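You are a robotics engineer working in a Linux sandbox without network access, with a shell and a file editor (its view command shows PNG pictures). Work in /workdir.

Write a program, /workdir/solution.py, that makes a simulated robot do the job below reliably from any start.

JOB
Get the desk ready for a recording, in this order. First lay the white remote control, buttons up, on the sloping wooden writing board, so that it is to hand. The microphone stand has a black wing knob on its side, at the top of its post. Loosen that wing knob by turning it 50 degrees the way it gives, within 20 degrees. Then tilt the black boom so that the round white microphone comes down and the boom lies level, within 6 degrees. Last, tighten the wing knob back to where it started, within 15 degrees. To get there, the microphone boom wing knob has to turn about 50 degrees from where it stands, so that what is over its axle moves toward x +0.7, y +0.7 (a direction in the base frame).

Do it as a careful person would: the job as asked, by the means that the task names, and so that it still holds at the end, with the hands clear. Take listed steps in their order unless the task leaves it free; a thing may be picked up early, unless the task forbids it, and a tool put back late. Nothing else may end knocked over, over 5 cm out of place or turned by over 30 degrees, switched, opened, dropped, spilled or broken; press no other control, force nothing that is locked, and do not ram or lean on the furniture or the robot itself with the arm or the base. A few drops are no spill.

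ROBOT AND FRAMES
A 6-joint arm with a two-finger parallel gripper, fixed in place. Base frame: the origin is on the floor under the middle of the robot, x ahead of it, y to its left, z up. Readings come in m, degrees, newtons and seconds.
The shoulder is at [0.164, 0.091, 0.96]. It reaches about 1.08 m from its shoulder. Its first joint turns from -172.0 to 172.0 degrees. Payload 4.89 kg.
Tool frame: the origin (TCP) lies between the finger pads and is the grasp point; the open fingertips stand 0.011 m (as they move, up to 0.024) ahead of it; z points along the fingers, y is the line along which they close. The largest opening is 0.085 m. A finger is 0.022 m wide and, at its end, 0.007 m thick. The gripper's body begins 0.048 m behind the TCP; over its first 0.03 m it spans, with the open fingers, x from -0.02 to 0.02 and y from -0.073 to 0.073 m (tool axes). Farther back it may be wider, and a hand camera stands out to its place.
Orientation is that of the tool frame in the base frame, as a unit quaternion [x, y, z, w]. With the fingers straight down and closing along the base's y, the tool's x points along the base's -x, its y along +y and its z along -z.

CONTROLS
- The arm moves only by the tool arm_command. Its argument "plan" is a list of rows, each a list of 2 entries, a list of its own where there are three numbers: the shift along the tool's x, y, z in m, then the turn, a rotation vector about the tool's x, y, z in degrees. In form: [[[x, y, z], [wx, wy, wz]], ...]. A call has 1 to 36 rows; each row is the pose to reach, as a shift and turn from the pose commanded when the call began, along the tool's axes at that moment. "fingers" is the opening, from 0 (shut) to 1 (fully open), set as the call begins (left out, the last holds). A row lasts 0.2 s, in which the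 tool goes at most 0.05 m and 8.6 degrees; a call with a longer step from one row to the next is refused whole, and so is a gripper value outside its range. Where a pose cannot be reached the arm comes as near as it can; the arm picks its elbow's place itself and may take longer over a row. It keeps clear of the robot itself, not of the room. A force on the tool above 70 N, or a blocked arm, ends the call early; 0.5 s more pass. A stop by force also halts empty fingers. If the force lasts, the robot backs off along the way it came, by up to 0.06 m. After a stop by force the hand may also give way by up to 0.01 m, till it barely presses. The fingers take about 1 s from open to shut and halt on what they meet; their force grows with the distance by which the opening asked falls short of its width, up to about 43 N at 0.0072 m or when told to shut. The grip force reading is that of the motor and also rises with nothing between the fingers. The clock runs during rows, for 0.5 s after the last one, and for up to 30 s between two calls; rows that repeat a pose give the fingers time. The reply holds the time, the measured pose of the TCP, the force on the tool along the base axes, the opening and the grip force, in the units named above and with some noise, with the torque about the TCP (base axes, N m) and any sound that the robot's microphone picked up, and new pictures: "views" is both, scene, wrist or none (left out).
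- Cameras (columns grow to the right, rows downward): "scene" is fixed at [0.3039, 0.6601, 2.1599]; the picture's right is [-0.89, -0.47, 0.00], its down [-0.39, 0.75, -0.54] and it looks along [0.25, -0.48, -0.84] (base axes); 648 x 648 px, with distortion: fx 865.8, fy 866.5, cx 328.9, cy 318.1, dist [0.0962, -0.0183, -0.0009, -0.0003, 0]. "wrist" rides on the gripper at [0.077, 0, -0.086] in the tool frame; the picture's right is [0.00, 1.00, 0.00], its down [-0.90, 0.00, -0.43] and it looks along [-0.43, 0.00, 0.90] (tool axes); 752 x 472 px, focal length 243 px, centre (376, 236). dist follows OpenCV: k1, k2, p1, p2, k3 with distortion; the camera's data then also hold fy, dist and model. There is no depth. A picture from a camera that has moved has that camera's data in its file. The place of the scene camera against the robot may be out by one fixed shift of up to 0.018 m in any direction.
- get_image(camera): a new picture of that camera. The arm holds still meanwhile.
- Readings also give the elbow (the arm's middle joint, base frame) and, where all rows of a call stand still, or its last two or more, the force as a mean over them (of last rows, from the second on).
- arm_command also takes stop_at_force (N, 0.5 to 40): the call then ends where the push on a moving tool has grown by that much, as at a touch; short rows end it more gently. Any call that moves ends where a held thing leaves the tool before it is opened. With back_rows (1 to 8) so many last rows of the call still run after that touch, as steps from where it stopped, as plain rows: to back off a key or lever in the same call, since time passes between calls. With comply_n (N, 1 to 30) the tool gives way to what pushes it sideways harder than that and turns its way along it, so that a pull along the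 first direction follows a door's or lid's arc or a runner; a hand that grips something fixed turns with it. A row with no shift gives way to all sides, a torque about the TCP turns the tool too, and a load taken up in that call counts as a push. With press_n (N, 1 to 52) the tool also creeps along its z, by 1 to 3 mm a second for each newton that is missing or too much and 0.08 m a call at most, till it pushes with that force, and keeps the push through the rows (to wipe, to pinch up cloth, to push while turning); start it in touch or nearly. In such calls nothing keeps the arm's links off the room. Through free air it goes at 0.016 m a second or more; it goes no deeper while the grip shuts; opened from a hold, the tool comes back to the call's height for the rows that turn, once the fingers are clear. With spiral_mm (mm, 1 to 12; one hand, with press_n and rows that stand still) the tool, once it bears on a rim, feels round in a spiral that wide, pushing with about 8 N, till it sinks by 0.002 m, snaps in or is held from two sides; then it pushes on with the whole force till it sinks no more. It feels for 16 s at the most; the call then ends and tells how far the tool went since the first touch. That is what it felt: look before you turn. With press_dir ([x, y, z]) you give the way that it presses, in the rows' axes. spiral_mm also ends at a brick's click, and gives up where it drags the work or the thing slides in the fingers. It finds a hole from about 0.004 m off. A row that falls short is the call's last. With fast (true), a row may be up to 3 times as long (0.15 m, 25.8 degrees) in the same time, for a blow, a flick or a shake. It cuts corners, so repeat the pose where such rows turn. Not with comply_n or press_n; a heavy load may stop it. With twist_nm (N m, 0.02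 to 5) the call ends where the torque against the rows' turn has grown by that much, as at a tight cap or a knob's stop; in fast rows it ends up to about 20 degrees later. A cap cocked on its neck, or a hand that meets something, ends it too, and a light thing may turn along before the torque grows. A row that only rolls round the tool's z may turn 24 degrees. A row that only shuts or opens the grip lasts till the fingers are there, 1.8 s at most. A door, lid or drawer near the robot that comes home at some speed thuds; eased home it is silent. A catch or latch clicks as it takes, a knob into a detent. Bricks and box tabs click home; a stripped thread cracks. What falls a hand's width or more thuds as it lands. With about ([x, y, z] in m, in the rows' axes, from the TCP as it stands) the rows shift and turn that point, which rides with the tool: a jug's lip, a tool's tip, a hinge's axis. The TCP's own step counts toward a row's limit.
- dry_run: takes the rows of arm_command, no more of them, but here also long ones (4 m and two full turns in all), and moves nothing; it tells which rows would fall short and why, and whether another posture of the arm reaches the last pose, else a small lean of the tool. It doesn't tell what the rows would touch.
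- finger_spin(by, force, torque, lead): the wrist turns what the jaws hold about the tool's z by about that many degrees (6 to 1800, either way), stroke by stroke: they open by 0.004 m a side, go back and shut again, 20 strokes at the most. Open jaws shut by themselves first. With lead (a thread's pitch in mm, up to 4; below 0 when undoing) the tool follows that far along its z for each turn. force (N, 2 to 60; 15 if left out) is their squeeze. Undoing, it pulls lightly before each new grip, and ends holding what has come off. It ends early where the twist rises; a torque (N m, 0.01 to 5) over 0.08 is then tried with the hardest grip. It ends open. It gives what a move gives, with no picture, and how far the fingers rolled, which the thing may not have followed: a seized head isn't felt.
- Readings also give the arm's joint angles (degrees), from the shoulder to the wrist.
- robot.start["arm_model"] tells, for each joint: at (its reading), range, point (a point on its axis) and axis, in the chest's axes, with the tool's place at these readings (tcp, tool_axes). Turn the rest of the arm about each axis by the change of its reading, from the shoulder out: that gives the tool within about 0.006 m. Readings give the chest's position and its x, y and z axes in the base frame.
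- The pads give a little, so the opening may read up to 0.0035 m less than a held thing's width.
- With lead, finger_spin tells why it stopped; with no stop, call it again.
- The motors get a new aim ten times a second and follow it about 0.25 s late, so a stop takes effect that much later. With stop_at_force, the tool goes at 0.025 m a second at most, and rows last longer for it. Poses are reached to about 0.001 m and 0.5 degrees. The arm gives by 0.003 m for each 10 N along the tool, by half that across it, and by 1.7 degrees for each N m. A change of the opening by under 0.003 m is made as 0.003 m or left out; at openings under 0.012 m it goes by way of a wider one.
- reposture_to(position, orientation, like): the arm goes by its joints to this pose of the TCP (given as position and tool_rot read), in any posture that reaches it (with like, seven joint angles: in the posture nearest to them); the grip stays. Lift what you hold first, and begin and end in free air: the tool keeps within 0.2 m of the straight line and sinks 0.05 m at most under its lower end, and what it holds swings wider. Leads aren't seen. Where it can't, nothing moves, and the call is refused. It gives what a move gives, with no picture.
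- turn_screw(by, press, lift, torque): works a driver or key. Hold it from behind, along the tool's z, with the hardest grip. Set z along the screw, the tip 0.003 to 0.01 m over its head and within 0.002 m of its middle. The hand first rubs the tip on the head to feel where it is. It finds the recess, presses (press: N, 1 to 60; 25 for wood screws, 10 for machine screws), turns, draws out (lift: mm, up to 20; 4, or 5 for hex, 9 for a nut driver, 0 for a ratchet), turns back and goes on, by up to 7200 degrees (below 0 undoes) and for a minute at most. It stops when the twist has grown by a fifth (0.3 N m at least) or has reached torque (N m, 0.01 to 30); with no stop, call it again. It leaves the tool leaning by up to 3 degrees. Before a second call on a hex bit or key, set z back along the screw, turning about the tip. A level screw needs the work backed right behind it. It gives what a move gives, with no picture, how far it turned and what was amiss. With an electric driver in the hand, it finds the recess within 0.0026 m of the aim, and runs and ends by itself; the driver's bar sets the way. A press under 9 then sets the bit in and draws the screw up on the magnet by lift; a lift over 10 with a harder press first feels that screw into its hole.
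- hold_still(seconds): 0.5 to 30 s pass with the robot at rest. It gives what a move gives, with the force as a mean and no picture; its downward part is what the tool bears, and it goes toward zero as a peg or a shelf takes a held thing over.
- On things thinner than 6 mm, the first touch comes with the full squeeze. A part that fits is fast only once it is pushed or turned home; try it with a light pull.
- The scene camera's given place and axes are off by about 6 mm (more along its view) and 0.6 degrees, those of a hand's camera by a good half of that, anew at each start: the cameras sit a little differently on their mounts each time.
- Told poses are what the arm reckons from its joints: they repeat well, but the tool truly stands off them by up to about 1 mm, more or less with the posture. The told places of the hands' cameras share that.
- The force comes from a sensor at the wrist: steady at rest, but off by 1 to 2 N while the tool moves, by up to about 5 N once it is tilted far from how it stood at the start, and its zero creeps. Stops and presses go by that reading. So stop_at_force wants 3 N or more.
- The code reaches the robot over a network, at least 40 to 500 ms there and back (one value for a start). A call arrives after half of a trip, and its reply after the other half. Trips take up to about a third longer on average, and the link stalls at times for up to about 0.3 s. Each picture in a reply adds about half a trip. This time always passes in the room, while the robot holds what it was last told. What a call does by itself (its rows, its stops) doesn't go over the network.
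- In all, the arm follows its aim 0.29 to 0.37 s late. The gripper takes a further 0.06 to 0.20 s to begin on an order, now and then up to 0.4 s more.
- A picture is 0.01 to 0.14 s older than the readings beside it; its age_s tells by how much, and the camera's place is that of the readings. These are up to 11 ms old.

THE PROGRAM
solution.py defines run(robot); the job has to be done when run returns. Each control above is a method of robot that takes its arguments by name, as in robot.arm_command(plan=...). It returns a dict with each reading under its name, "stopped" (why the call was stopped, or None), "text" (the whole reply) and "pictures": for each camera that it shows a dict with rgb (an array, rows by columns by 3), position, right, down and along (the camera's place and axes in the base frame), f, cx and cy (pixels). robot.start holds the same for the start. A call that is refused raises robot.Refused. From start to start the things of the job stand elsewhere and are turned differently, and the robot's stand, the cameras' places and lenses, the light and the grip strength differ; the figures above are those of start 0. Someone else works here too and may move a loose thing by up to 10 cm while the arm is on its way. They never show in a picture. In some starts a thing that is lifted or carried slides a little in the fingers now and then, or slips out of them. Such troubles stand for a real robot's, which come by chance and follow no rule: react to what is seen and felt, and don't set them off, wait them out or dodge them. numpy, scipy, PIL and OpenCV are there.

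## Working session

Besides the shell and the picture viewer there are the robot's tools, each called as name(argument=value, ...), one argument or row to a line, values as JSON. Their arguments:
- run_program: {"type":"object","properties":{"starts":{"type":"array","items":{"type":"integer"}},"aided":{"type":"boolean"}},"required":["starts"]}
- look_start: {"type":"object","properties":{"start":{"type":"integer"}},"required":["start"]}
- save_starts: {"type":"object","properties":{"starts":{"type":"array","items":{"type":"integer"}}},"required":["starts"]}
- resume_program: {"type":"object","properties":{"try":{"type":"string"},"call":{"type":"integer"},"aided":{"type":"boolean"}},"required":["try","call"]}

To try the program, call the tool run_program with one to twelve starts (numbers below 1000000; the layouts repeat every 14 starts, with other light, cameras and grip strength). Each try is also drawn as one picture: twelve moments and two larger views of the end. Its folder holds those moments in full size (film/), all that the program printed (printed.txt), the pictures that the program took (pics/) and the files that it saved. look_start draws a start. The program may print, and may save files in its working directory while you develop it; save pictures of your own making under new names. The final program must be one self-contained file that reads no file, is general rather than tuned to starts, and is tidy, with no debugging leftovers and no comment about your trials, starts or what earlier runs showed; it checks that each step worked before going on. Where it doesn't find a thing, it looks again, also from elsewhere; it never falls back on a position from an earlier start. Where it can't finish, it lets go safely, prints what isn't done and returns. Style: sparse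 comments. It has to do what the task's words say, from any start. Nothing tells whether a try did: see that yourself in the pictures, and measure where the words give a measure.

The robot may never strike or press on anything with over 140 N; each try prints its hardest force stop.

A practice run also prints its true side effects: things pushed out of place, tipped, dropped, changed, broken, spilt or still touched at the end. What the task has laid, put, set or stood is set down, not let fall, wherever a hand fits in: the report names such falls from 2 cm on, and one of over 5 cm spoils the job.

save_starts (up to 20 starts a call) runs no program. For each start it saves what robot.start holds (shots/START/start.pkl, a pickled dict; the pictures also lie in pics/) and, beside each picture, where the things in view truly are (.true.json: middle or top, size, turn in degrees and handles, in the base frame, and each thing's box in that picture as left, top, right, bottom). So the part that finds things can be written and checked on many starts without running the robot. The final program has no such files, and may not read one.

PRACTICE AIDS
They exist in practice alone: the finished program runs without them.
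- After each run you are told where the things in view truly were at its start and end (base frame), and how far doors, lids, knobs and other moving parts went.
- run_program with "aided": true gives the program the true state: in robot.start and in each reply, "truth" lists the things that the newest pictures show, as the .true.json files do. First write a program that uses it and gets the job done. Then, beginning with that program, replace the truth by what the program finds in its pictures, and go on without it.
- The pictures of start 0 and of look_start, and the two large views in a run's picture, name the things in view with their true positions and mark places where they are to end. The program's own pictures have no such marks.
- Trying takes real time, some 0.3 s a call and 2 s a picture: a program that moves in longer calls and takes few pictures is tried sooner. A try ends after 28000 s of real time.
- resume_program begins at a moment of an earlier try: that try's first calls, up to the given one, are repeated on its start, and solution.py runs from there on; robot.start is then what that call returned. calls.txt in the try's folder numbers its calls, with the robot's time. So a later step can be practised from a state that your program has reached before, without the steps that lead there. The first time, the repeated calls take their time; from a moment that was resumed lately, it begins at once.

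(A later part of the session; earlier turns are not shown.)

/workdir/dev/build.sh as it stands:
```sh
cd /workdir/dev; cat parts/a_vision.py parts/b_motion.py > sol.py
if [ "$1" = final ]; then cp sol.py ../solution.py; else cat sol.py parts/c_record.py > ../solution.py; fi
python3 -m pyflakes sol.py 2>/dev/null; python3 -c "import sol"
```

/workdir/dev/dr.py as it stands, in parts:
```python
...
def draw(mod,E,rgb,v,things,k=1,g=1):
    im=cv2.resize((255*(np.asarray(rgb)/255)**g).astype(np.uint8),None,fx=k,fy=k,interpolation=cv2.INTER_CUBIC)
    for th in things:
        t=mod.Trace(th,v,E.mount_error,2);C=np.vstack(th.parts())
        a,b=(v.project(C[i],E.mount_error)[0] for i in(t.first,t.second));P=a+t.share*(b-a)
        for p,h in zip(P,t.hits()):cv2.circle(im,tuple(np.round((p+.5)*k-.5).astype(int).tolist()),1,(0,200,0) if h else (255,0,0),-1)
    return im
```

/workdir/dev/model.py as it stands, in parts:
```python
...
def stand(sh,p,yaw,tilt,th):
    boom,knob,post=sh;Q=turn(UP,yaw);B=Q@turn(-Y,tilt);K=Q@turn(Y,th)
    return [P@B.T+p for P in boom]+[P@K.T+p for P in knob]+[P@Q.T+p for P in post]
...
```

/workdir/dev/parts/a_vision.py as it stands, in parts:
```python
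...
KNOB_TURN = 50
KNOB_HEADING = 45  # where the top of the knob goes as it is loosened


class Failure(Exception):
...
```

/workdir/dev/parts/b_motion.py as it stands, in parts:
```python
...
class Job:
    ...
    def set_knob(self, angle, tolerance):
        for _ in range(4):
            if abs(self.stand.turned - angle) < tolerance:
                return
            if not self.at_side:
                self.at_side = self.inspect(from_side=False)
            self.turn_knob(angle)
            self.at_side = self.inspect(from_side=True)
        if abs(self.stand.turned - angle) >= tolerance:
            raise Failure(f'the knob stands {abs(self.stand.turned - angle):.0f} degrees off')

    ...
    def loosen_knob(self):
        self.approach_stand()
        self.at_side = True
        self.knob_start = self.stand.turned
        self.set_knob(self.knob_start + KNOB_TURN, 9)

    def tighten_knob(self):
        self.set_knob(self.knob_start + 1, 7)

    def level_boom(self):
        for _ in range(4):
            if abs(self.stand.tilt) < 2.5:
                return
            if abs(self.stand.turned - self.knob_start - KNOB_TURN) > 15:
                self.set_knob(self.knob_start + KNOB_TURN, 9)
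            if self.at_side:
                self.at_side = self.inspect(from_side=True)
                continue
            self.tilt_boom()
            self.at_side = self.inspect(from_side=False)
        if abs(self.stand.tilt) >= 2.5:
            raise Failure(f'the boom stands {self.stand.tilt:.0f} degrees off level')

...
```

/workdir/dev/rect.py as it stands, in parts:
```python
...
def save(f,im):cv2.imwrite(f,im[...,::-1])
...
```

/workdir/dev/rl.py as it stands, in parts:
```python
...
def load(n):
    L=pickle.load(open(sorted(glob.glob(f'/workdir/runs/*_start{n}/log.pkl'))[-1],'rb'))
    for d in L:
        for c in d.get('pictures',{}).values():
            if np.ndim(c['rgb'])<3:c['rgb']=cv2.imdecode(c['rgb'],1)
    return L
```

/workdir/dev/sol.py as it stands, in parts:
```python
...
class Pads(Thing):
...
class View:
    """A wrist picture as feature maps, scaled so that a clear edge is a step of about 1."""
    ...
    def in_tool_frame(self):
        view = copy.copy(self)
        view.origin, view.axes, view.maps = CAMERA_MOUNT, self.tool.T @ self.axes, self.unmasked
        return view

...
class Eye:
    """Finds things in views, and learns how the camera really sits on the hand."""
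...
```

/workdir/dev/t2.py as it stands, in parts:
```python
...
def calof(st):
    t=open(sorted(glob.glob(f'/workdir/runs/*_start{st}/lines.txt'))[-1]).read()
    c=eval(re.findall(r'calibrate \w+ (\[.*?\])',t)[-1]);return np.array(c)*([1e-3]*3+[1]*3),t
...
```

```bash
cd /workdir/dev && grep -E "calibrate|read_knob" /workdir/runs/016_start13/lines.txt | cut -c1-200; grep -h calibrate /workdir/runs/01[2-6]*/lines.txt | awk '{print $2,$(NF-1),$NF}' | tr '\n' ';'; echo; sed -n 12,26p /workdir/runs/016_start15/lines.txt | cut -c1-220; cat dr.py; cat > t20.py <<'E'
import sol,rl,dr,numpy as np,cv2
from t2 import calof
from PIL import Image
L=rl.load(13);E=sol.Eye();E.mount_error,t=calof(13)
ims=[]
for i in (0,1,3,4):
    v=sol.View(L[i]).in_tool_frame()
    im=dr.draw(sol,E,L[i]['pictures']['wrist']['rgb'],v,[sol.Pads(np.zeros(6))],1,.6);ims.append(im)
Image.fromarray(np.vstack([np.hstack(ims[:2]),np.hstack(ims[2:])])).save('o.png')
E
python3 t20.py
```

```text
    calibrate False [-2.8, 0.6, 1.8, -0.1, -0.0, 0.0] [0.8, 0.36]
    calibrate False [-3.1, 0.8, 1.7, 0.0, 0.0, -0.0] [0.83, 0.26]
    calibrate False [-3.1, 0.8, 1.7, -0.0, 0.0, -0.0] [0.72, 0.0]
    calibrate False [-3.1, 0.8, 1.7, 0.0, 0.1, -0.0] [0.83, 0.26]
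    calibrate True [-3.1, 0.8, 1.7, -0.0, 0.0, -0.0] [0.74, 0.77]
    read_knob [0.5854, 0.2289, 0.9788] [44.7, 24.7, -0.0] [0.96, 0.66, 0.64, 0.81] wing 0.97 cal [-3.0, 0.7, 1.6, 0.0, 0.1, -0.0]
    read_knob [0.585, 0.229, 0.9788] [44.7, 24.7, 50.2] [0.79, 0.64, 0.65, 0.96] wing 0.94 cal [-3.0, 0.6, 1.5, 0.0, 0.1, -0.0]
    read_knob [0.5849, 0.2286, 0.9786] [44.6, 0.1, 48.8] [0.98, 0.61, 0.58, 0.84] wing 0.90 cal [-3.2, 0.4, 1.6, 0.0, 0.1, -0.1]
    read_knob [0.5849, 0.2284, 0.9783] [44.8, 0.0, 2.5] [0.86, 0.58, 0.58, 0.98] wing 0.95 cal [-3.4, 0.3, 1.8, 0.0, 0.1, -0.1]
True [0.82, 0.67];True [0.82, 0.47];True [0.82, 0.66];True [0.8, 0.6];True [0.81, 0.69];True [0.82, 0.48];True [0.82, 0.53];True [0.81, 0.49];True [0.83, 0.5];True [0.84, 0.43];True [0.82, 0.43];True [0.82, 0.59];True [0.82, 0.5];True [0.82, 0.57];False [0.78, 0.4];False [0.8, 0.33];False [0.46, 0.0];False [0.8, 0.27];True [0.73, 0.79];True [0.8, 0.49];True [0.82, 0.62];True [0.83, 0.54];True [0.82, 0.5];True [0.8, 0.49];True [0.82, 0.62];True [0.83, 0.54];True [0.83, 0.73];True [0.8, 0.73];True [0.83, 0.53];True [0.82, 0.48];True [0.82, 0.52];True [0.83, 0.47];True [0.82, 0.59];False [0.8, 0.36];False [0.83, 0.26];False [0.72, 0.0];False [0.83, 0.26];True [0.74, 0.77];True [0.82, 0.52];True [0.82, 0.6];
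    find_remote [0.8016, 0.0193, 0.7069] [-18.0, -0.2, -0.0] [0.87]
6 t27 grip_remote<lay_remote p[0.7942, 0.0219, 0.735] F[-0.6, 0.2, -0.3] w0.0643 0.1   
7 t29 set_fingers<grip_remote p[0.7942, 0.022, 0.7352] F[-0.4, -0.1, 2.1] w0.0403 21.1 PIC  
    follow_remote [0.8025, 0.0194, 0.7064] [-18.1, -0.6, 0.2] [0.69]
  dry reaches<choose_spot ok
    follow_remote [0.8024, 0.0194, 0.7064] [-18.1, -0.6, 0.3] [0.69]
8 t31 hop<carry p[0.7943, 0.0218, 0.7526] F[-0.3, 0.3, -1.7] w0.0403 20.9   
9 t37 hop<carry p[0.7309, -0.0693, 0.752] F[-0.5, 0.1, -0.7] w0.0061 1.5 PIC stopped in row 8: the held thing left the tool; the commande 
10 t39 set_fingers<carry p[0.7309, -0.0693, 0.752] F[-0.2, 0.3, -0.7] w0.0648 0.0   
11 t41 look_back<lay_remote p[0.7309, -0.0691, 0.8021] F[-0.4, 0.4, -0.9] w0.0648 0.1   
12 t43 look_back<lay_remote p[0.6536, -0.0481, 0.9018] F[-0.6, 0.2, -0.6] w0.0851 0.1 PIC  
    sees_board False
13 t46 rise<search p[0.6543, -0.0479, 1.1022] F[-0.6, 0.1, -0.7] w0.0851 0.1   
14 t48 search<find_board_and_remote p[0.5999, -0.1705, 1.2791] F[-0.5, 0.4, 0.0] w0.0851 0.1 PIC  
15 t51 search<find_board_and_remote p[0.5289, 0.0795, 1.2804] F[-0.8, -0.4, -0.1] w0.0851 0.0 PIC  
import sys;sys.path.insert(0,'/workdir/dev/parts')
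import numpy as np,cv2
def draw(mod,E,rgb,v,things,k=1,g=1):
    im=cv2.resize((255*(np.asarray(rgb)/255)**g).astype(np.uint8),None,fx=k,fy=k,interpolation=cv2.INTER_CUBIC)
    for th in things:
        t=mod.Trace(th,v,E.mount_error,2);C=np.vstack(th.parts())
        a,b=(v.project(C[i],E.mount_error)[0] for i in(t.first,t.second));P=a+t.share*(b-a)
        for p,h in zip(P,t.hits()):cv2.circle(im,tuple(np.round((p+.5)*k-.5).astype(int).tolist()),1,(0,200,0) if h else (255,0,0),-1)
    return imTraceback (most recent call last):
  File "/workdir/dev/t20.py", line 7, in <module>
    v=sol.View(L[i]).in_tool_frame()
      ~~~~~~~~^^^^^^
  File "/workdir/dev/sol.py", line 200, in __init__
    picture = reply['pictures']['wrist']
              ~~~~~~~~~~~~~~~~~^^^^^^^^^
KeyError: 'wrist'
```

View /workdir/dev/o.png

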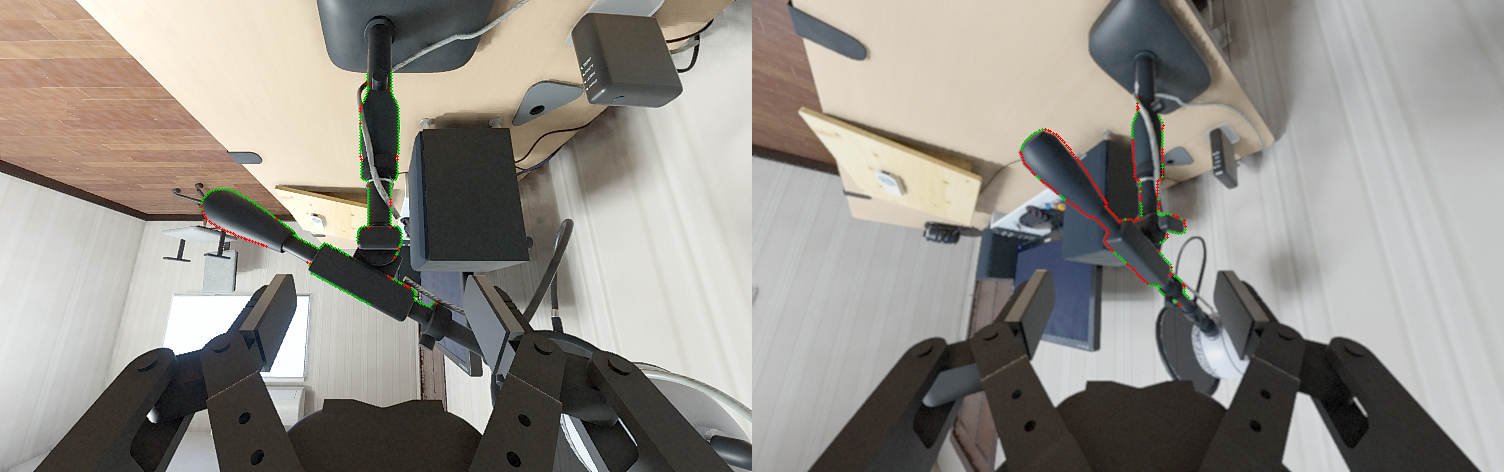

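```bash
cd /workdir/dev && sed -i 's/(0,1,3,4)/(1,2,4,5)/' t20.py && python3 t20.py
```

```text
(no output)
```

View /workdir/dev/o.png

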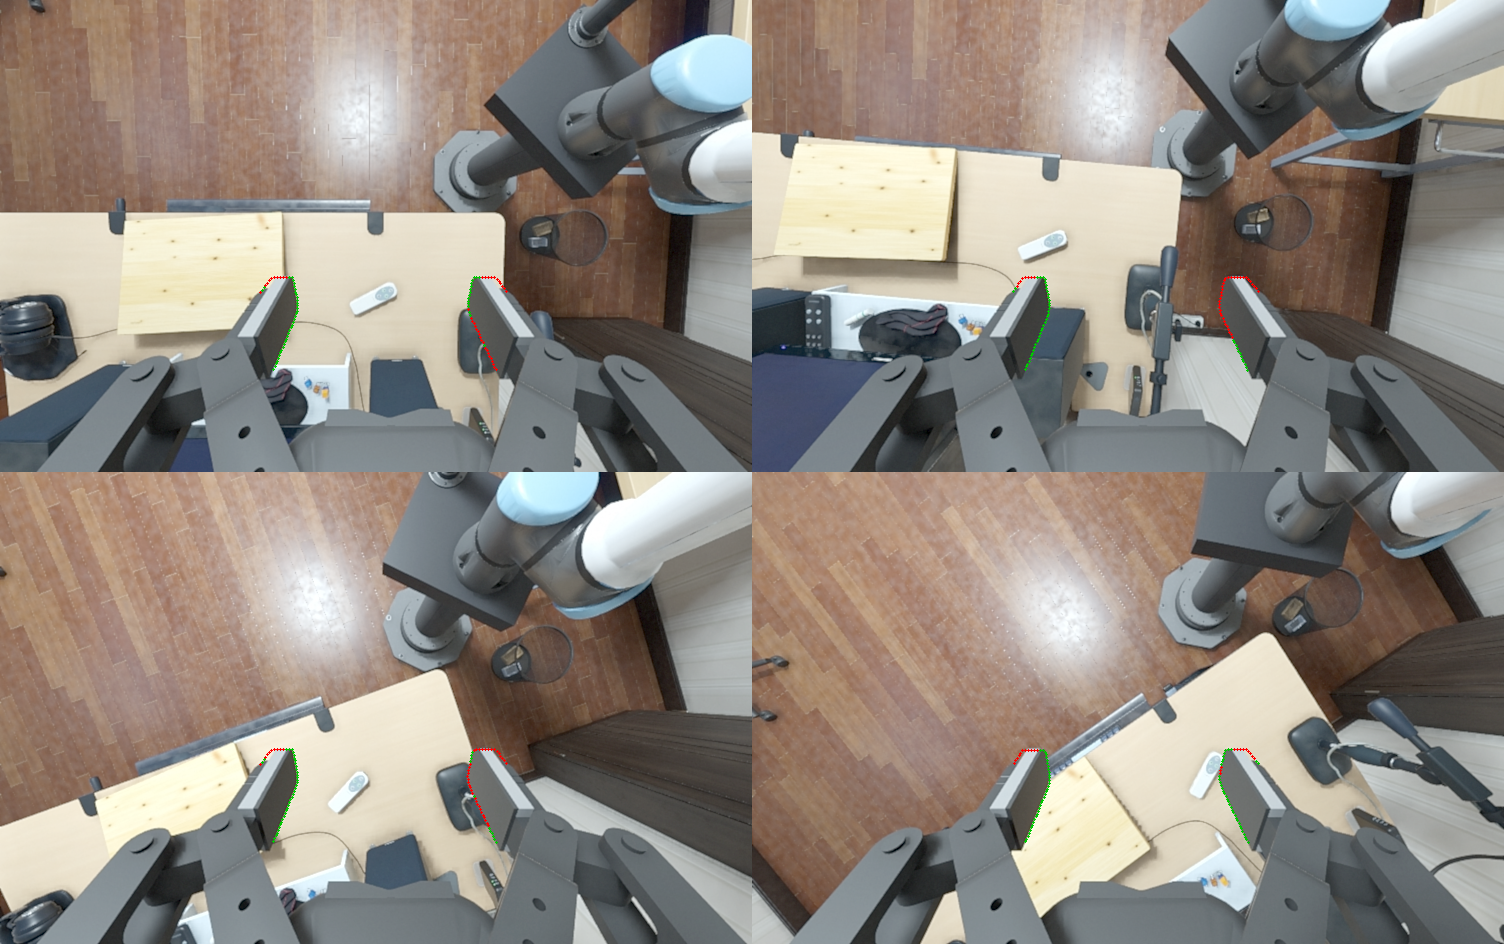

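```bash
cd /workdir/dev && python3 - <<'E'
p='parts/b_motion.py';s=open(p).read()
def rep(a,b):
    global s
    assert s.count(a)==1,a
    s=s.replace(a,b)
rep('''            if abs(self.stand.turned - angle) < tolerance:
                return
''','''            if abs(self.stand.turned - angle) < tolerance / 2:
                return
''')
rep("        if abs(self.stand.turned - angle) >= tolerance:\n","        if abs(self.stand.turned - angle) > tolerance:\n")
rep('''        self.knob_start = self.stand.turned
        self.set_knob(self.knob_start + KNOB_TURN, 9)

    def tighten_knob(self):
        self.set_knob(self.knob_start + 1, 7)
''','''        self.knob_start = self.stand.turned
        self.set_knob(self.knob_start + KNOB_TURN, LOOSE_TOLERANCE)

    def tighten_knob(self):
        for _ in range(2):
            self.level_boom()
            self.set_knob(self.knob_start + 1, TIGHT_TOLERANCE)
            if abs(self.stand.tilt) < LEVEL_TOLERANCE:
                return
        raise Failure('the boom does not stay level as the knob is tightened')
''')
rep('''            if abs(self.stand.tilt) < 2.5:
                return
            if abs(self.stand.turned - self.knob_start - KNOB_TURN) > 15:
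                self.set_knob(self.knob_start + KNOB_TURN, 9)
''','''            if abs(self.stand.tilt) < LEVEL_TOLERANCE / 2:
                return
            self.set_knob(self.knob_start + KNOB_TURN, LOOSE_TOLERANCE)
''')
rep("        if abs(self.stand.tilt) >= 2.5:\n","        if abs(self.stand.tilt) > LEVEL_TOLERANCE:\n")
rep('''        for _ in range(2):
            self.level_boom()
            self.set_knob(self.knob_start + 1, TIGHT_TOLERANCE)
            if abs(self.stand.tilt) < LEVEL_TOLERANCE:
                return
        raise Failure('the boom does not stay level as the knob is tightened')
''','''        self.set_knob(self.knob_start + 1, TIGHT_TOLERANCE)
        if abs(self.stand.tilt) > LEVEL_TOLERANCE:
            self.level_boom()
            self.set_knob(self.knob_start + 1, TIGHT_TOLERANCE)
        if abs(self.stand.tilt) > LEVEL_TOLERANCE:
            raise Failure('the boom does not stay level as the knob is tightened')
''')
open(p,'w').write(s)
p='parts/a_vision.py';s=open(p).read()
rep("KNOB_HEADING = 45  # where the top of the knob goes as it is loosened\n","KNOB_HEADING = 45  # where the top of the knob goes as it is loosened\nLOOSE_TOLERANCE, TIGHT_TOLERANCE, LEVEL_TOLERANCE = 17, 13, 5\n")
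open(p,'w').write(s)
E
sh build.sh final; cd /workdir; awk '{ if (length($0)>m) m=length($0) } END {print "max line",m, NR" lines"}' solution.py
python3 - <<'E'
import ast,re
s=open('/workdir/solution.py').read();t=ast.parse(s)
names=set()
for n in ast.walk(t):
    if isinstance(n,(ast.FunctionDef,ast.ClassDef)):names.add(n.name)
    if isinstance(n,ast.Name) and isinstance(n.ctx,ast.Store):names.add(n.id)
    if isinstance(n,ast.Attribute) and isinstance(n.ctx,ast.Store):names.add(n.attr)
    if isinstance(n,ast.arg):names.add(n.arg)
print('used once:',[n for n in names if len(re.findall(r'\b'+n+r'\b',s))<2])
print(re.findall(r'open\(|pickle|truth|print\(|#.*',s))
E
sed -n '/# The stand/,$p' solution.py
```

```text
max line 115 918 lines
used once: ['run']
['# where the top of the knob goes as it is loosened', '# Geometry', '# Shapes', '# Vision', '# Motion', '# The job', '# Looking', '# The remote', '# The stand', 'print(', 'print(']
    # The stand

    def viewpoints(self):
        stand = self.stand
        side = lean(stand.heading - 90, 50)
        return [(stand.at([0, .03, .16]), lean(stand.heading, 0)),
                (stand.at([-.08, .12, .1]), lean(stand.heading, 30)),
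                (stand.at([-.11, .08, .075]), lean(stand.heading - 45, 50)),
                (stand.at(Stand.knob) - side[:, 2] * .07, side)]

    def measure_stand(self, from_side):
        """Goes round the stand, from above to the knob's side or back; False if it is not there."""
        views = []
        for n in (3, 2, 1, 0) if from_side else (0, 1, 2, 3):
            views.append(self.arm.look(*self.viewpoints()[n], opening=STROKE))
            stand = self.eye.follow_stand(views, self.stand)
            if stand is None:
                return False
            self.stand = stand
        stand = self.eye.read_knob(views, self.stand)
        self.stand = stand or self.stand
        return stand is not None

    def approach_stand(self):
        """From afar to the knob's side, with the stand measured."""
        for _ in range(4):
            view = self.arm.look(self.stand.at([-.13, -.08, .24]), lean(self.stand.heading, 0), opening=STROKE)
            if self.eye.follow_stand([view], self.stand) and self.measure_stand(from_side=False):
                return
            self.stand = self.search('microphone stand', lambda views: self.eye.find_stand(
                views, self.stand.tilt, self.stand.turned))
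        raise Failure('cannot make out the microphone stand and its knob')

    def inspect(self, from_side):
        """Measures the stand; tells whether the hand ends at the knob's side or above the boom."""
        if self.measure_stand(from_side):
            return not from_side
        self.rise()
        self.approach_stand()
        return True

    def set_knob(self, angle, tolerance):
        for _ in range(4):
            if abs(self.stand.turned - angle) < tolerance / 2:
                return
            if not self.at_side:
                self.at_side = self.inspect(from_side=False)
            self.turn_knob(angle)
            self.at_side = self.inspect(from_side=True)
        if abs(self.stand.turned - angle) > tolerance:
            raise Failure(f'the knob stands {abs(self.stand.turned - angle):.0f} degrees off')

    def turn_knob(self, angle):
        """Takes the wing by its two ends, slanting from above, and swings the hand round its axle."""
        arm, stand = self.arm, self.stand
        knob = stand.at(Stand.knob)
        for slant in (50, 44, 38, 32):
            tool = lean(stand.heading - 90, slant)
            grip = knob - tool[:, 2] * .013, tool
            sweep = [arm.swung(grip, knob, stand.axle, a) for a in np.linspace(stand.turned, angle, 11)]
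            before, after = [(place - axes[:, 2] * .05, axes) for place, axes in (sweep[0], sweep[-1])]
            if arm.reaches(before, *sweep, after):
                break
        else:
            raise Failure('the knob is out of reach')
        view = arm.look(*before, opening=.052)
        seen = self.eye.follow_stand([view], stand)
        if seen is None or np.linalg.norm(seen.place - stand.place) > .004:
            return
        if arm.go(*sweep[0], stop_at_force=5):
            arm.set_fingers(0)
            if arm.holds(Stand.knob_length):
                steps = np.linspace(0, angle - stand.turned, 17)[1:]
                poses = [arm.swung(arm.aim, knob, stand.axle, a) for a in steps]
                if arm.follow(poses + poses[-1:] * 2, loaded=True, twist_nm=1):
                    self.stand = Stand([*stand.pose[:5], angle])
            arm.set_fingers(.05)
        arm.back_off(.06)

    def loosen_knob(self):
        self.approach_stand()
        self.at_side = True
        self.knob_start = self.stand.turned
        self.set_knob(self.knob_start + KNOB_TURN, LOOSE_TOLERANCE)

    def tighten_knob(self):
        self.set_knob(self.knob_start + 1, TIGHT_TOLERANCE)
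        if abs(self.stand.tilt) > LEVEL_TOLERANCE:
            self.level_boom()
            self.set_knob(self.knob_start + 1, TIGHT_TOLERANCE)
        if abs(self.stand.tilt) > LEVEL_TOLERANCE:
            raise Failure('the boom does not stay level as the knob is tightened')

    def level_boom(self):
        for _ in range(4):
            if abs(self.stand.tilt) < LEVEL_TOLERANCE / 2:
                return
            self.set_knob(self.knob_start + KNOB_TURN, LOOSE_TOLERANCE)
            if self.at_side:
                self.at_side = self.inspect(from_side=True)
                continue
            self.tilt_boom()
            self.at_side = self.inspect(from_side=False)
        if abs(self.stand.tilt) > LEVEL_TOLERANCE:
            raise Failure(f'the boom stands {self.stand.tilt:.0f} degrees off level')

    def tilt_boom(self):
        """Grips the rod over the stand's foot, where a push cannot tip it, and leads it down."""
        arm, stand = self.arm, self.stand
        tool = stand.shaft @ lean(0, 0)
        rod = stand.on_boom(X * .095)
        view = arm.look(rod - tool[:, 2] * .07, tool, opening=.042)
        seen = self.eye.follow_stand([view], stand)
        if seen is None or np.linalg.norm(seen.on_boom(X * .095) - rod) > .004:
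            return
        if arm.go(rod - tool[:, 2] * .012, tool, stop_at_force=5):
            arm.set_fingers(0)
            if arm.holds(.014):
                self.lead_boom()
            arm.set_fingers(.04)
        arm.back_off(.08)

    def lead_boom(self):
        arm, stand = self.arm, self.stand

        def elevation():
            x, _, z = stand.local(arm.tcp)
            return np.degrees(np.arctan2(z, x))

        grip, offset = arm.aim, stand.tilt - elevation()
        tilt, give = stand.tilt, .002
        for _ in range(14):
            goal = max(tilt - 4, 0)
            place, tool = arm.swung(grip, stand.place, stand.axle, stand.tilt - goal)
            moved = arm.go(place - UP * give, tool, step=.003, loaded=True, stop_at_force=22)
            if not arm.holds(.014):
                break
            tilt = elevation() + offset
            if tilt < .8 or not moved or np.linalg.norm(arm.reply['wrist_force']) > 28:
                break
            give = np.clip(give + .08 * np.radians(tilt - goal), 0, .009)
        self.stand = Stand([*stand.pose[:4], tilt, stand.turned])

    def let_go(self):
        arm = self.arm
        if self.carrying:
            arm.go(arm.tcp - UP * .1, step=.002, stop_at_force=4)
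        if arm.reply['grasp_force'] > 5:
            arm.set_fingers(min(STROKE, arm.reply['grip_width'] + .022))
            arm.back_off(.06)
        self.rise()


def run(robot):
    job = Job(robot)
    steps = [('find the desk and the stand', job.survey),
             ('lay the remote on the board', job.lay_remote),
             ('loosen the wing knob', job.loosen_knob),
             ('level the boom', job.level_boom),
             ('tighten the wing knob', job.tighten_knob),
             ('check that the remote still lies on the board', lambda: job.lay_remote(fresh=True))]
    for n, (_, step) in enumerate(steps):
        try:
            step()
        except (Failure, robot.Refused) as reason:
            print(f'Stopped: {reason}. Not done:', '; '.join(name for name, _ in steps[n:]))
            job.let_go()
            return
    print('The remote lies on the board, the boom is level and the knob is tight.')
```

run_program(
  starts=[140000,141401,142802,144203,145604,147005,148406,149807,151208,152609,154010,155411],
)

```text
start 140000: the program ran to its end; ended at 176 s after 65 calls; force stops 0; side effects: none; picture: runs/017_start140000/film.png
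truly, at the start (base frame, m): white remote control middle [0.801, -0.051, 0.715], turned 72.0 degrees; wooden writing slope middle [1.015, -0.337, 0.742], turned -55.0 degrees; microphone boom wing knob middle [0.635, 0.249, 0.979], turned to 0.0 degrees (shut 0.0, open 90.0); microphone boom middle [0.674, 0.236, 1.013], turned to 25.0 degrees (shut 0.0, open 35.0); microphone boom swivel middle [0.656, 0.229, 0.977], turned to -0.0 degrees (shut 0.0, open 60.0); microphone lead loop middle [0.75, 0.371, 1.074]; microphone back plug middle [0.77, 0.396, 1.103], turned -45.0 degrees; microphone middle [0.809, 0.358, 1.117], turned to -0.0 degrees (shut 0.0, open 30.0); pop filter middle [0.847, 0.31, 1.127], turned to 0.0 degrees (shut 0.0, open 45.0)
truly, at the end (base frame, m): white remote control middle [0.975, -0.37, 0.748], turned 36.0 degrees; wooden writing slope middle [1.015, -0.337, 0.742], turned -55.0 degrees; microphone boom wing knob middle [0.635, 0.25, 0.979], turned to 0.9 degrees (shut 0.0, open 90.0); microphone boom middle [0.683, 0.244, 1.003], turned to 0.1 degrees (shut 0.0, open 35.0); microphone boom swivel middle [0.656, 0.229, 0.977], turned to -0.4 degrees (shut 0.0, open 60.0)
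truly, parts that move: microphone boom wing knob turns from 0 (shut) to 90 (open) degrees: 0 at the start, 0 to 50 on the way, 0.9 at the end; microphone boom turns from 0 (shut) to 35 (open) degrees: 25 at the start, 0.1 to 25 on the way, 0.1 at the end; microphone boom swivel turns from 0 (shut) to 60 (open) degrees: -0 at the start, -0.4 to -0 on the way, -0.4 at the end; microphone turns from 0 (shut) to 30 (open) degrees: -0 at the start, -0.3 to -0 on the way, -0.3 at the end; pop filter turns from 0 (shut) to 45 (open) degrees: 0 at the start, 0 to 0 on the way, -0 at the end; white remote's mode button slides from 0 (shut) to 1 (open) mm: -0 at the start, -0 to -0 on the way, -0 at the end; white remote's cooler button slides from 0 (shut) to 1 (open) mm: -0 at the start, -0 to -0 on the way, -0 at the end; white remote's warmer button slides from 0 (shut) to 1 (open) mm: -0 at the start, -0 to -0 on the way, -0 at the end
The remote lies on the board, the boom is level and the knob is tight.

start 141401: the program ran to its end; ended at 192 s after 70 calls; force stops 0; side effects: none; picture: runs/017_start141401/film.png
truly, at the start (base frame, m): white remote control middle [0.801, 0.02, 0.715], turned 72.0 degrees; wooden writing slope middle [0.982, -0.277, 0.741], turned -41.0 degrees; microphone boom wing knob middle [0.635, 0.32, 0.979], turned to 0.0 degrees (shut 0.0, open 90.0); microphone boom middle [0.674, 0.307, 1.013], turned to 25.0 degrees (shut 0.0, open 35.0); microphone boom swivel middle [0.656, 0.3, 0.977], turned to -0.0 degrees (shut 0.0, open 60.0)
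truly, at the end (base frame, m): white remote control middle [0.952, -0.315, 0.747], turned 49.0 degrees; wooden writing slope middle [0.982, -0.277, 0.741], turned -41.0 degrees; microphone boom wing knob middle [0.635, 0.32, 0.979], turned to 1.5 degrees (shut 0.0, open 90.0); microphone boom middle [0.683, 0.316, 1.003], turned to 0.6 degrees (shut 0.0, open 35.0)
truly, parts that move: microphone boom wing knob turns from 0 (shut) to 90 (open) degrees: 0 at the start, 0 to 49.9 on the way, 1.5 at the end; microphone boom turns from 0 (shut) to 35 (open) degrees: 25 at the start, 0.6 to 25 on the way, 0.6 at the end; microphone boom swivel turns from 0 (shut) to 60 (open) degrees: -0 at the start, -0 to 0.1 on the way, 0.1 at the end; white remote's mode button slides from 0 (shut) to 1 (open) mm: -0 at the start, -0 to -0 on the way, -0 at the end; white remote's warmer button slides from 0 (shut) to 1 (open) mm: -0 at the start, -0 to -0 on the way, -0 at the end; white remote's cooler button slides from 0 (shut) to 1 (open) mm: -0 at the start, -0 to -0 on the way, -0 at the end; white remote's on button slides from 0 (shut) to 1 (open) mm: -0 at the start, -0 to -0 on the way, -0 at the end; blue key fob's button slides from 0 (shut) to 4 (open) mm: -0 at the start, -0 to -0 on the way, -0 at the end
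The remote lies on the board, the boom is level and the knob is tight.

start 142802: the program ran to its end; ended at 174 s after 69 calls; force stops 0; side effects: none; picture: runs/017_start142802/film.png
truly, at the start (base frame, m): white remote control middle [0.73, -0.051, 0.715], turned 72.0 degrees; wooden writing slope middle [0.963, -0.378, 0.741], turned -50.0 degrees; microphone boom wing knob middle [0.565, 0.249, 0.979], turned to 0.0 degrees (shut 0.0, open 90.0); microphone boom middle [0.603, 0.236, 1.013], turned to 25.0 degrees (shut 0.0, open 35.0); microphone boom swivel middle [0.585, 0.229, 0.977], turned to -0.0 degrees (shut 0.0, open 60.0); microphone lead loop middle [0.679, 0.371, 1.074]; microphone back plug middle [0.699, 0.396, 1.103], turned -45.0 degrees; microphone middle [0.738, 0.358, 1.117], turned to -0.0 degrees (shut 0.0, open 30.0); pop filter middle [0.776, 0.31, 1.127], turned to 0.0 degrees (shut 0.0, open 45.0)
truly, at the end (base frame, m): white remote control middle [0.928, -0.418, 0.746], turned 40.0 degrees; wooden writing slope middle [0.963, -0.378, 0.741], turned -50.0 degrees; microphone boom wing knob middle [0.565, 0.25, 0.979], turned to 1.8 degrees (shut 0.0, open 90.0); microphone boom middle [0.612, 0.244, 1.003], turned to 0.7 degrees (shut 0.0, open 35.0); microphone boom swivel middle [0.585, 0.229, 0.977], turned to -0.0 degrees (shut 0.0, open 60.0); microphone lead loop middle [0.697, 0.388, 0.997]
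truly, parts that move: microphone boom wing knob turns from 0 (shut) to 90 (open) degrees: 0 at the start, 0 to 49.7 on the way, 1.8 at the end; microphone boom turns from 0 (shut) to 35 (open) degrees: 25 at the start, 0.7 to 25 on the way, 0.7 at the end; microphone boom swivel turns from 0 (shut) to 60 (open) degrees: -0 at the start, -0.1 to -0 on the way, -0 at the end; microphone turns from 0 (shut) to 30 (open) degrees: -0 at the start, -0.3 to -0 on the way, -0.3 at the end; pop filter turns from 0 (shut) to 45 (open) degrees: 0 at the start, 0 to 0 on the way, 0 at the end; white remote's mode button slides from 0 (shut) to 1 (open) mm: -0 at the start, -0 to -0 on the way, -0 at the end; white remote's cooler button slides from 0 (shut) to 1 (open) mm: -0 at the start, -0 to -0 on the way, -0 at the end; white remote's warmer button slides from 0 (shut) to 1 (open) mm: -0 at the start, -0 to -0 on the way, -0 at the end
The remote lies on the board, the boom is level and the knob is tight.

start 144203: the program ran to its end; ended at 172 s after 66 calls; force stops 0; side effects: none; picture: runs/017_start144203/film.png
truly, at the start (base frame, m): white remote control middle [0.765, -0.016, 0.715], turned 72.0 degrees; wooden writing slope middle [1.038, -0.403, 0.742], turned -65.0 degrees; microphone boom wing knob middle [0.6, 0.285, 0.979], turned to 0.0 degrees (shut 0.0, open 90.0); microphone boom middle [0.639, 0.271, 1.013], turned to 25.0 degrees (shut 0.0, open 35.0); microphone boom swivel middle [0.62, 0.265, 0.977], turned to -0.0 degrees (shut 0.0, open 60.0); microphone lead loop middle [0.715, 0.406, 1.074]; microphone back plug middle [0.735, 0.431, 1.103], turned -45.0 degrees; microphone middle [0.774, 0.393, 1.117],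 turned to -0.0 degrees (shut 0.0, open 30.0)
truly, at the end (base frame, m): white remote control middle [0.975, -0.407, 0.746], turned 26.0 degrees; wooden writing slope middle [1.038, -0.403, 0.742], turned -65.0 degrees; microphone boom wing knob middle [0.6, 0.285, 0.979], turned to 2.5 degrees (shut 0.0, open 90.0); microphone boom middle [0.647, 0.28, 1.003], turned to 1.3 degrees (shut 0.0, open 35.0); microphone boom swivel middle [0.62, 0.265, 0.977], turned to -0.1 degrees (shut 0.0, open 60.0)
truly, parts that move: microphone boom wing knob turns from 0 (shut) to 90 (open) degrees: 0 at the start, 0 to 49.9 on the way, 2.5 at the end; microphone boom turns from 0 (shut) to 35 (open) degrees: 25 at the start, 1.3 to 25 on the way, 1.3 at the end; microphone boom swivel turns from 0 (shut) to 60 (open) degrees: -0 at the start, -0.2 to -0 on the way, -0.1 at the end; microphone turns from 0 (shut) to 30 (open) degrees: -0 at the start, -0.3 to -0 on the way, -0.3 at the end; pop filter turns from 0 (shut) to 45 (open) degrees: 0 at the start, 0 to 0 on the way, -0 at the end; white remote's mode button slides from 0 (shut) to 1 (open) mm: -0 at the start, -0 to -0 on the way, -0 at the end; white remote's cooler button slides from 0 (shut) to 1 (open) mm: -0 at the start, -0 to -0 on the way, -0 at the end; white remote's warmer button slides from 0 (shut) to 1 (open) mm: -0 at the start, -0 to -0 on the way, -0 at the end
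The remote lies on the board, the boom is level and the knob is tight.

start 145604: the program ran to its end; ended at 184 s after 65 calls; force stops 0; side effects: none; picture: runs/017_start145604/film.png
truly, at the start (base frame, m): white remote control middle [0.765, 0.055, 0.715], turned 72.0 degrees; wooden writing slope middle [1.001, -0.219, 0.742], turned -50.0 degrees; microphone boom wing knob middle [0.6, 0.356, 0.979], turned to 0.0 degrees (shut 0.0, open 90.0); microphone boom middle [0.639, 0.342, 1.013], turned to 25.0 degrees (shut 0.0, open 35.0); microphone boom swivel middle [0.62, 0.335, 0.977], turned to -0.0 degrees (shut 0.0, open 60.0)
truly, at the end (base frame, m): white remote control middle [0.961, -0.252, 0.748], turned 41.0 degrees; wooden writing slope middle [1.001, -0.219, 0.742], turned -50.0 degrees; microphone boom wing knob middle [0.6, 0.356, 0.979], turned to 2.2 degrees (shut 0.0, open 90.0); microphone boom middle [0.647, 0.351, 1.003], turned to 1.6 degrees (shut 0.0, open 35.0); microphone boom swivel middle [0.62, 0.336, 0.977], turned to -0.1 degrees (shut 0.0, open 60.0)
truly, parts that move: microphone boom wing knob turns from 0 (shut) to 90 (open) degrees: 0 at the start, 0 to 50.5 on the way, 2.2 at the end; microphone boom turns from 0 (shut) to 35 (open) degrees: 25 at the start, 1.6 to 25 on the way, 1.6 at the end; microphone boom swivel turns from 0 (shut) to 60 (open) degrees: -0 at the start, -0.1 to -0 on the way, -0.1 at the end; white remote's mode button slides from 0 (shut) to 1 (open) mm: -0 at the start, -0 to -0 on the way, -0 at the end; white remote's cooler button slides from 0 (shut) to 1 (open) mm: -0 at the start, -0 to -0 on the way, -0 at the end; white remote's warmer button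 slides from 0 (shut) to 1 (open) mm: -0 at the start, -0 to -0 on the way, -0 at the end; white remote's on button slides from 0 (shut) to 1 (open) mm: -0 at the start, -0 to -0 on the way, -0 at the end; desk slides from 0 (shut) to 320 (open) mm: -0 at the start, -0 to -0 on the way, -0 at the end
The remote lies on the board, the boom is level and the knob is tight.

start 147005: the program ran to its end; ended at 183 s after 68 calls; force stops 0; side effects: none; picture: runs/017_start147005/film.png
truly, at the start (base frame, m): white remote control middle [0.73, 0.02, 0.715], turned 72.0 degrees; wooden writing slope middle [0.956, -0.322, 0.741], turned -35.0 degrees; microphone boom wing knob middle [0.564, 0.32, 0.979], turned to 0.0 degrees (shut 0.0, open 90.0); microphone boom middle [0.603, 0.307, 1.013], turned to 25.0 degrees (shut 0.0, open 35.0)
truly, at the end (base frame, m): white remote control middle [0.926, -0.364, 0.746], turned 56.0 degrees; wooden writing slope middle [0.956, -0.322, 0.741], turned -35.0 degrees; microphone boom wing knob middle [0.564, 0.32, 0.979], turned to 2.3 degrees (shut 0.0, open 90.0); microphone boom middle [0.612, 0.316, 1.003], turned to 0.3 degrees (shut 0.0, open 35.0); microphone boom swivel middle [0.585, 0.3, 0.977], turned to -0.0 degrees (shut 0.0, open 60.0)
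truly, parts that move: microphone boom wing knob turns from 0 (shut) to 90 (open) degrees: 0 at the start, 0 to 50.1 on the way, 2.3 at the end; microphone boom turns from 0 (shut) to 35 (open) degrees: 25 at the start, 0.3 to 25 on the way, 0.3 at the end; microphone boom swivel turns from 0 (shut) to 60 (open) degrees: -0 at the start, -0.1 to 0.1 on the way, -0 at the end; pop filter turns from 0 (shut) to 45 (open) degrees: 0 at the start, 0 to 0 on the way, -0 at the end; microphone turns from 0 (shut) to 30 (open) degrees: -0 at the start, -0.3 to -0 on the way, -0.3 at the end; white remote's mode button slides from 0 (shut) to 1 (open) mm: -0 at the start, -0 to -0 on the way, -0 at the end; white remote's cooler button slides from 0 (shut) to 1 (open) mm: -0 at the start, -0 to -0 on the way, -0 at the end; white remote's warmer button slides from 0 (shut) to 1 (open) mm: -0 at the start, -0 to -0 on the way, -0 at the end
The remote lies on the board, the boom is level and the knob is tight.

start 148406: the program ran to its end; ended at 187 s after 66 calls; force stops 0; side effects: none; picture: runs/017_start148406/film.png
truly, at the start (base frame, m): white remote control middle [0.765, 0.055, 0.715], turned 72.0 degrees; wooden writing slope middle [0.941, -0.23, 0.741], turned -51.0 degrees; microphone boom wing knob middle [0.6, 0.356, 0.979], turned to 0.0 degrees (shut 0.0, open 90.0); microphone boom middle [0.639, 0.342, 1.013], turned to 25.0 degrees (shut 0.0, open 35.0)
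truly, at the end (base frame, m): white remote control middle [0.899, -0.264, 0.746], turned 40.0 degrees; wooden writing slope middle [0.941, -0.23, 0.741], turned -51.0 degrees; microphone boom wing knob middle [0.6, 0.356, 0.979], turned to 1.6 degrees (shut 0.0, open 90.0); microphone boom middle [0.648, 0.351, 1.003], turned to 0.7 degrees (shut 0.0, open 35.0); microphone boom swivel middle [0.62, 0.336, 0.977], turned to -0.5 degrees (shut 0.0, open 60.0)
truly, parts that move: microphone boom wing knob turns from 0 (shut) to 90 (open) degrees: 0 at the start, 0 to 49.7 on the way, 1.6 at the end; microphone boom turns from 0 (shut) to 35 (open) degrees: 25 at the start, 0.7 to 25 on the way, 0.7 at the end; microphone boom swivel turns from 0 (shut) to 60 (open) degrees: -0 at the start, -0.5 to -0 on the way, -0.5 at the end; white remote's mode button slides from 0 (shut) to 1 (open) mm: -0 at the start, -0 to -0 on the way, -0 at the end; white remote's cooler button slides from 0 (shut) to 1 (open) mm: -0 at the start, -0 to -0 on the way, -0 at the end; white remote's warmer button slides from 0 (shut) to 1 (open) mm: -0 at the start, -0 to -0 on the way, -0 at the end; white remote's on button slides from 0 (shut) to 1 (open) mm: -0 at the start, -0 to -0 on the way, -0 at the end; blue key fob's button slides from 0 (shut) to 4 (open) mm: -0 at the start, -0 to -0 on the way, -0 at the end
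The remote lies on the board, the boom is level and the knob is tight.

start 149807: the program ran to its end; ended at 191 s after 68 calls; force stops 0; side effects: none; picture: runs/017_start149807/film.png
truly, at the start (base frame, m): white remote control middle [0.695, -0.016, 0.715], turned 72.0 degrees; wooden writing slope middle [0.908, -0.354, 0.741], turned -38.0 degrees; microphone boom wing knob middle [0.529, 0.285, 0.979], turned to 0.0 degrees (shut 0.0, open 90.0); microphone boom middle [0.568, 0.271, 1.013], turned to 25.0 degrees (shut 0.0, open 35.0); microphone boom swivel middle [0.55, 0.265, 0.977], turned to -0.0 degrees (shut 0.0, open 60.0); microphone lead loop middle [0.644, 0.406, 1.074]; microphone back plug middle [0.664, 0.431, 1.103], turned -45.0 degrees; microphone middle [0.703, 0.393, 1.117], turned to -0.0 degrees (shut 0.0, open 30.0); pop filter middle [0.741, 0.345, 1.127], turned to 0.0 degrees (shut 0.0, open 45.0)
truly, at the end (base frame, m): white remote control middle [0.875, -0.39, 0.747], turned 52.0 degrees; wooden writing slope middle [0.908, -0.354, 0.741], turned -38.0 degrees; microphone boom wing knob middle [0.529, 0.285, 0.979], turned to 0.0 degrees (shut 0.0, open 90.0); microphone boom middle [0.577, 0.28, 1.003], turned to 0.6 degrees (shut 0.0, open 35.0); microphone boom swivel middle [0.55, 0.265, 0.977], turned to -0.5 degrees (shut 0.0, open 60.0)
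truly, parts that move: microphone boom wing knob turns from 0 (shut) to 90 (open) degrees: 0 at the start, 0 to 49.1 on the way, 0 at the end; microphone boom turns from 0 (shut) to 35 (open) degrees: 25 at the start, 0.6 to 25 on the way, 0.6 at the end; microphone boom swivel turns from 0 (shut) to 60 (open) degrees: -0 at the start, -0.5 to -0 on the way, -0.5 at the end; microphone turns from 0 (shut) to 30 (open) degrees: -0 at the start, -0.3 to -0 on the way, -0.3 at the end; pop filter turns from 0 (shut) to 45 (open) degrees: 0 at the start, 0 to 0 on the way, 0 at the end; white remote's mode button slides from 0 (shut) to 1 (open) mm: -0 at the start, -0 to -0 on the way, -0 at the end; white remote's cooler button slides from 0 (shut) to 1 (open) mm: -0 at the start, -0 to -0 on the way, -0 at the end; white remote's warmer button slides from 0 (shut) to 1 (open) mm: -0 at the start, -0 to -0 on the way, -0 at the end
The remote lies on the board, the boom is level and the knob is tight.

start 151208: the program ran to its end; ended at 293 s after 92 calls; force stops 0; side effects: none; picture: runs/017_start151208/film.png
truly, at the start (base frame, m): white remote control middle [0.765, -0.016, 0.715], turned 72.0 degrees; wooden writing slope middle [1.011, -0.366, 0.741], turned -46.0 degrees; microphone boom wing knob middle [0.6, 0.285, 0.979], turned to 0.0 degrees (shut 0.0, open 90.0); microphone boom middle [0.639, 0.271, 1.013], turned to 25.0 degrees (shut 0.0, open 35.0); microphone boom swivel middle [0.62, 0.265, 0.977], turned to -0.0 degrees (shut 0.0, open 60.0)
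truly, at the end (base frame, m): white remote control middle [0.969, -0.4, 0.746], turned 44.0 degrees; wooden writing slope middle [1.011, -0.366, 0.741], turned -46.0 degrees; microphone boom wing knob middle [0.6, 0.285, 0.979], turned to 1.7 degrees (shut 0.0, open 90.0); microphone boom middle [0.648, 0.28, 1.003], turned to 0.7 degrees (shut 0.0, open 35.0)
truly, parts that move: microphone boom wing knob turns from 0 (shut) to 90 (open) degrees: 0 at the start, 0 to 49.5 on the way, 1.7 at the end; microphone boom turns from 0 (shut) to 35 (open) degrees: 25 at the start, 0.7 to 25 on the way, 0.7 at the end; microphone boom swivel turns from 0 (shut) to 60 (open) degrees: -0 at the start, -0.3 to -0 on the way, -0.3 at the end; pop filter turns from 0 (shut) to 45 (open) degrees: 0 at the start, 0 to 0 on the way, -0 at the end; microphone turns from 0 (shut) to 30 (open) degrees: -0 at the start, -0.3 to -0 on the way, -0.3 at the end; white remote's mode button slides from 0 (shut) to 1 (open) mm: -0 at the start, -0 to -0 on the way, -0 at the end; white remote's warmer button slides from 0 (shut) to 1 (open) mm: -0 at the start, -0 to -0 on the way, -0 at the end; white remote's cooler button slides from 0 (shut) to 1 (open) mm: -0 at the start, -0 to -0 on the way, -0 at the end
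Stopped: cannot find the writing board, or the remote with its buttons up. Not done: check that the remote still lies on the board

start 152609: the program ran to its end; ended at 170 s after 69 calls; force stops 0; side effects: none; picture: runs/017_start152609/film.png
truly, at the start (base frame, m): white remote control middle [0.765, -0.016, 0.715], turned 72.0 degrees; wooden writing slope middle [0.966, -0.326, 0.741], turned -51.0 degrees; microphone boom wing knob middle [0.6, 0.285, 0.979], turned to 0.0 degrees (shut 0.0, open 90.0); microphone boom middle [0.639, 0.271, 1.013], turned to 25.0 degrees (shut 0.0, open 35.0); microphone boom swivel middle [0.62, 0.265, 0.977], turned to -0.0 degrees (shut 0.0, open 60.0); pop filter middle [0.812, 0.346, 1.127], turned to 0.0 degrees (shut 0.0, open 45.0)
truly, at the end (base frame, m): white remote control middle [0.928, -0.36, 0.746], turned 39.0 degrees; wooden writing slope middle [0.966, -0.326, 0.741], turned -51.0 degrees; microphone boom wing knob middle [0.6, 0.285, 0.979], turned to 0.4 degrees (shut 0.0, open 90.0); microphone boom middle [0.647, 0.28, 1.003], turned to 0.5 degrees (shut 0.0, open 35.0); microphone boom swivel middle [0.62, 0.265, 0.977], turned to -0.1 degrees (shut 0.0, open 60.0)
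truly, parts that move: microphone boom wing knob turns from 0 (shut) to 90 (open) degrees: 0 at the start, 0 to 49.3 on the way, 0.4 at the end; microphone boom turns from 0 (shut) to 35 (open) degrees: 25 at the start, 0.5 to 25 on the way, 0.5 at the end; microphone boom swivel turns from 0 (shut) to 60 (open) degrees: -0 at the start, -0.2 to -0 on the way, -0.1 at the end; pop filter turns from 0 (shut) to 45 (open) degrees: 0 at the start, 0 to 0 on the way, 0 at the end; microphone turns from 0 (shut) to 30 (open) degrees: -0 at the start, -0.3 to -0 on the way, -0.3 at the end; white remote's mode button slides from 0 (shut) to 1 (open) mm: -0 at the start, -0 to -0 on the way, -0 at the end; white remote's cooler button slides from 0 (shut) to 1 (open) mm: -0 at the start, -0 to -0 on the way, -0 at the end; white remote's warmer button slides from 0 (shut) to 1 (open) mm: -0 at the start, -0 to -0 on the way, -0 at the end
The remote lies on the board, the boom is level and the knob is tight.

start 154010: the program ran to its end; ended at 225 s after 74 calls; force stops 0; side effects: none; picture: runs/017_start154010/film.png
truly, at the start (base frame, m): white remote control middle [0.801, 0.02, 0.715], turned 72.0 degrees; wooden writing slope middle [1.075, -0.366, 0.741], turned -45.0 degrees; microphone boom wing knob middle [0.635, 0.32, 0.979], turned to 0.0 degrees (shut 0.0, open 90.0); microphone boom middle [0.674, 0.307, 1.013], turned to 25.0 degrees (shut 0.0, open 35.0)
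truly, at the end (base frame, m): white remote control middle [0.969, -0.377, 0.74], turned 45.0 degrees; wooden writing slope middle [1.075, -0.366, 0.741], turned -45.0 degrees; microphone boom wing knob middle [0.635, 0.32, 0.979], turned to 0.9 degrees (shut 0.0, open 90.0); microphone boom middle [0.683, 0.315, 1.003], turned to 0.5 degrees (shut 0.0, open 35.0); microphone boom swivel middle [0.656, 0.3, 0.977], turned to -0.1 degrees (shut 0.0, open 60.0)
truly, parts that move: microphone boom wing knob turns from 0 (shut) to 90 (open) degrees: 0 at the start, 0 to 49.6 on the way, 0.9 at the end; microphone boom turns from 0 (shut) to 35 (open) degrees: 25 at the start, 0.5 to 25 on the way, 0.5 at the end; microphone boom swivel turns from 0 (shut) to 60 (open) degrees: -0 at the start, -0.1 to -0 on the way, -0.1 at the end; white remote's mode button slides from 0 (shut) to 1 (open) mm: -0 at the start, -0 to -0 on the way, -0 at the end; white remote's cooler button slides from 0 (shut) to 1 (open) mm: -0 at the start, -0 to -0 on the way, -0 at the end; white remote's warmer button slides from 0 (shut) to 1 (open) mm: -0 at the start, -0 to -0 on the way, -0 at the end; white remote's on button slides from 0 (shut) to 1 (open) mm: -0 at the start, -0 to -0 on the way, -0 at the end; speaker power knob turns from 0 (shut) to 90 (open) degrees: 0 at the start, 0 to 0 on the way, 0 at the end
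The remote lies on the board, the boom is level and the knob is tight.

start 155411: the program ran to its end; ended at 202 s after 72 calls; force stops 0; side effects: none; picture: runs/017_start155411/film.png
truly, at the start (base frame, m): white remote control middle [0.801, -0.051, 0.715], turned 72.0 degrees; wooden writing slope middle [1.03, -0.351, 0.742], turned -37.0 degrees; microphone boom wing knob middle [0.635, 0.25, 0.979], turned to 0.0 degrees (shut 0.0, open 90.0); microphone boom middle [0.674, 0.236, 1.013], turned to 25.0 degrees (shut 0.0, open 35.0); microphone boom swivel middle [0.656, 0.229, 0.977], turned to -0.0 degrees (shut 0.0, open 60.0)
truly, at the end (base frame, m): white remote control middle [0.98, -0.384, 0.747], turned 53.0 degrees; wooden writing slope middle [1.03, -0.351, 0.742], turned -37.0 degrees; microphone boom wing knob middle [0.635, 0.25, 0.979], turned to 0.0 degrees (shut 0.0, open 90.0); microphone boom middle [0.683, 0.244, 1.003], turned to 0.7 degrees (shut 0.0, open 35.0); microphone boom swivel middle [0.656, 0.229, 0.977], turned to -0.5 degrees (shut 0.0, open 60.0)
truly, parts that move: microphone boom wing knob turns from 0 (shut) to 90 (open) degrees: 0 at the start, 0 to 48.9 on the way, 0 at the end; microphone boom turns from 0 (shut) to 35 (open) degrees: 25 at the start, 0.7 to 25 on the way, 0.7 at the end; microphone boom swivel turns from 0 (shut) to 60 (open) degrees: -0 at the start, -0.5 to -0 on the way, -0.5 at the end; pop filter turns from 0 (shut) to 45 (open) degrees: 0 at the start, 0 to 0 on the way, -0 at the end; microphone turns from 0 (shut) to 30 (open) degrees: -0 at the start, -0.3 to -0 on the way, -0.3 at the end; white remote's mode button slides from 0 (shut)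 to 1 (open) mm: -0 at the start, -0 to -0 on the way, -0 at the end; white remote's warmer button slides from 0 (shut) to 1 (open) mm: -0 at the start, -0 to -0 on the way, -0 at the end; white remote's cooler button slides from 0 (shut) to 1 (open) mm: -0 at the start, -0 to -0 on the way, -0 at the end
The remote lies on the board, the boom is level and the knob is tight.
```

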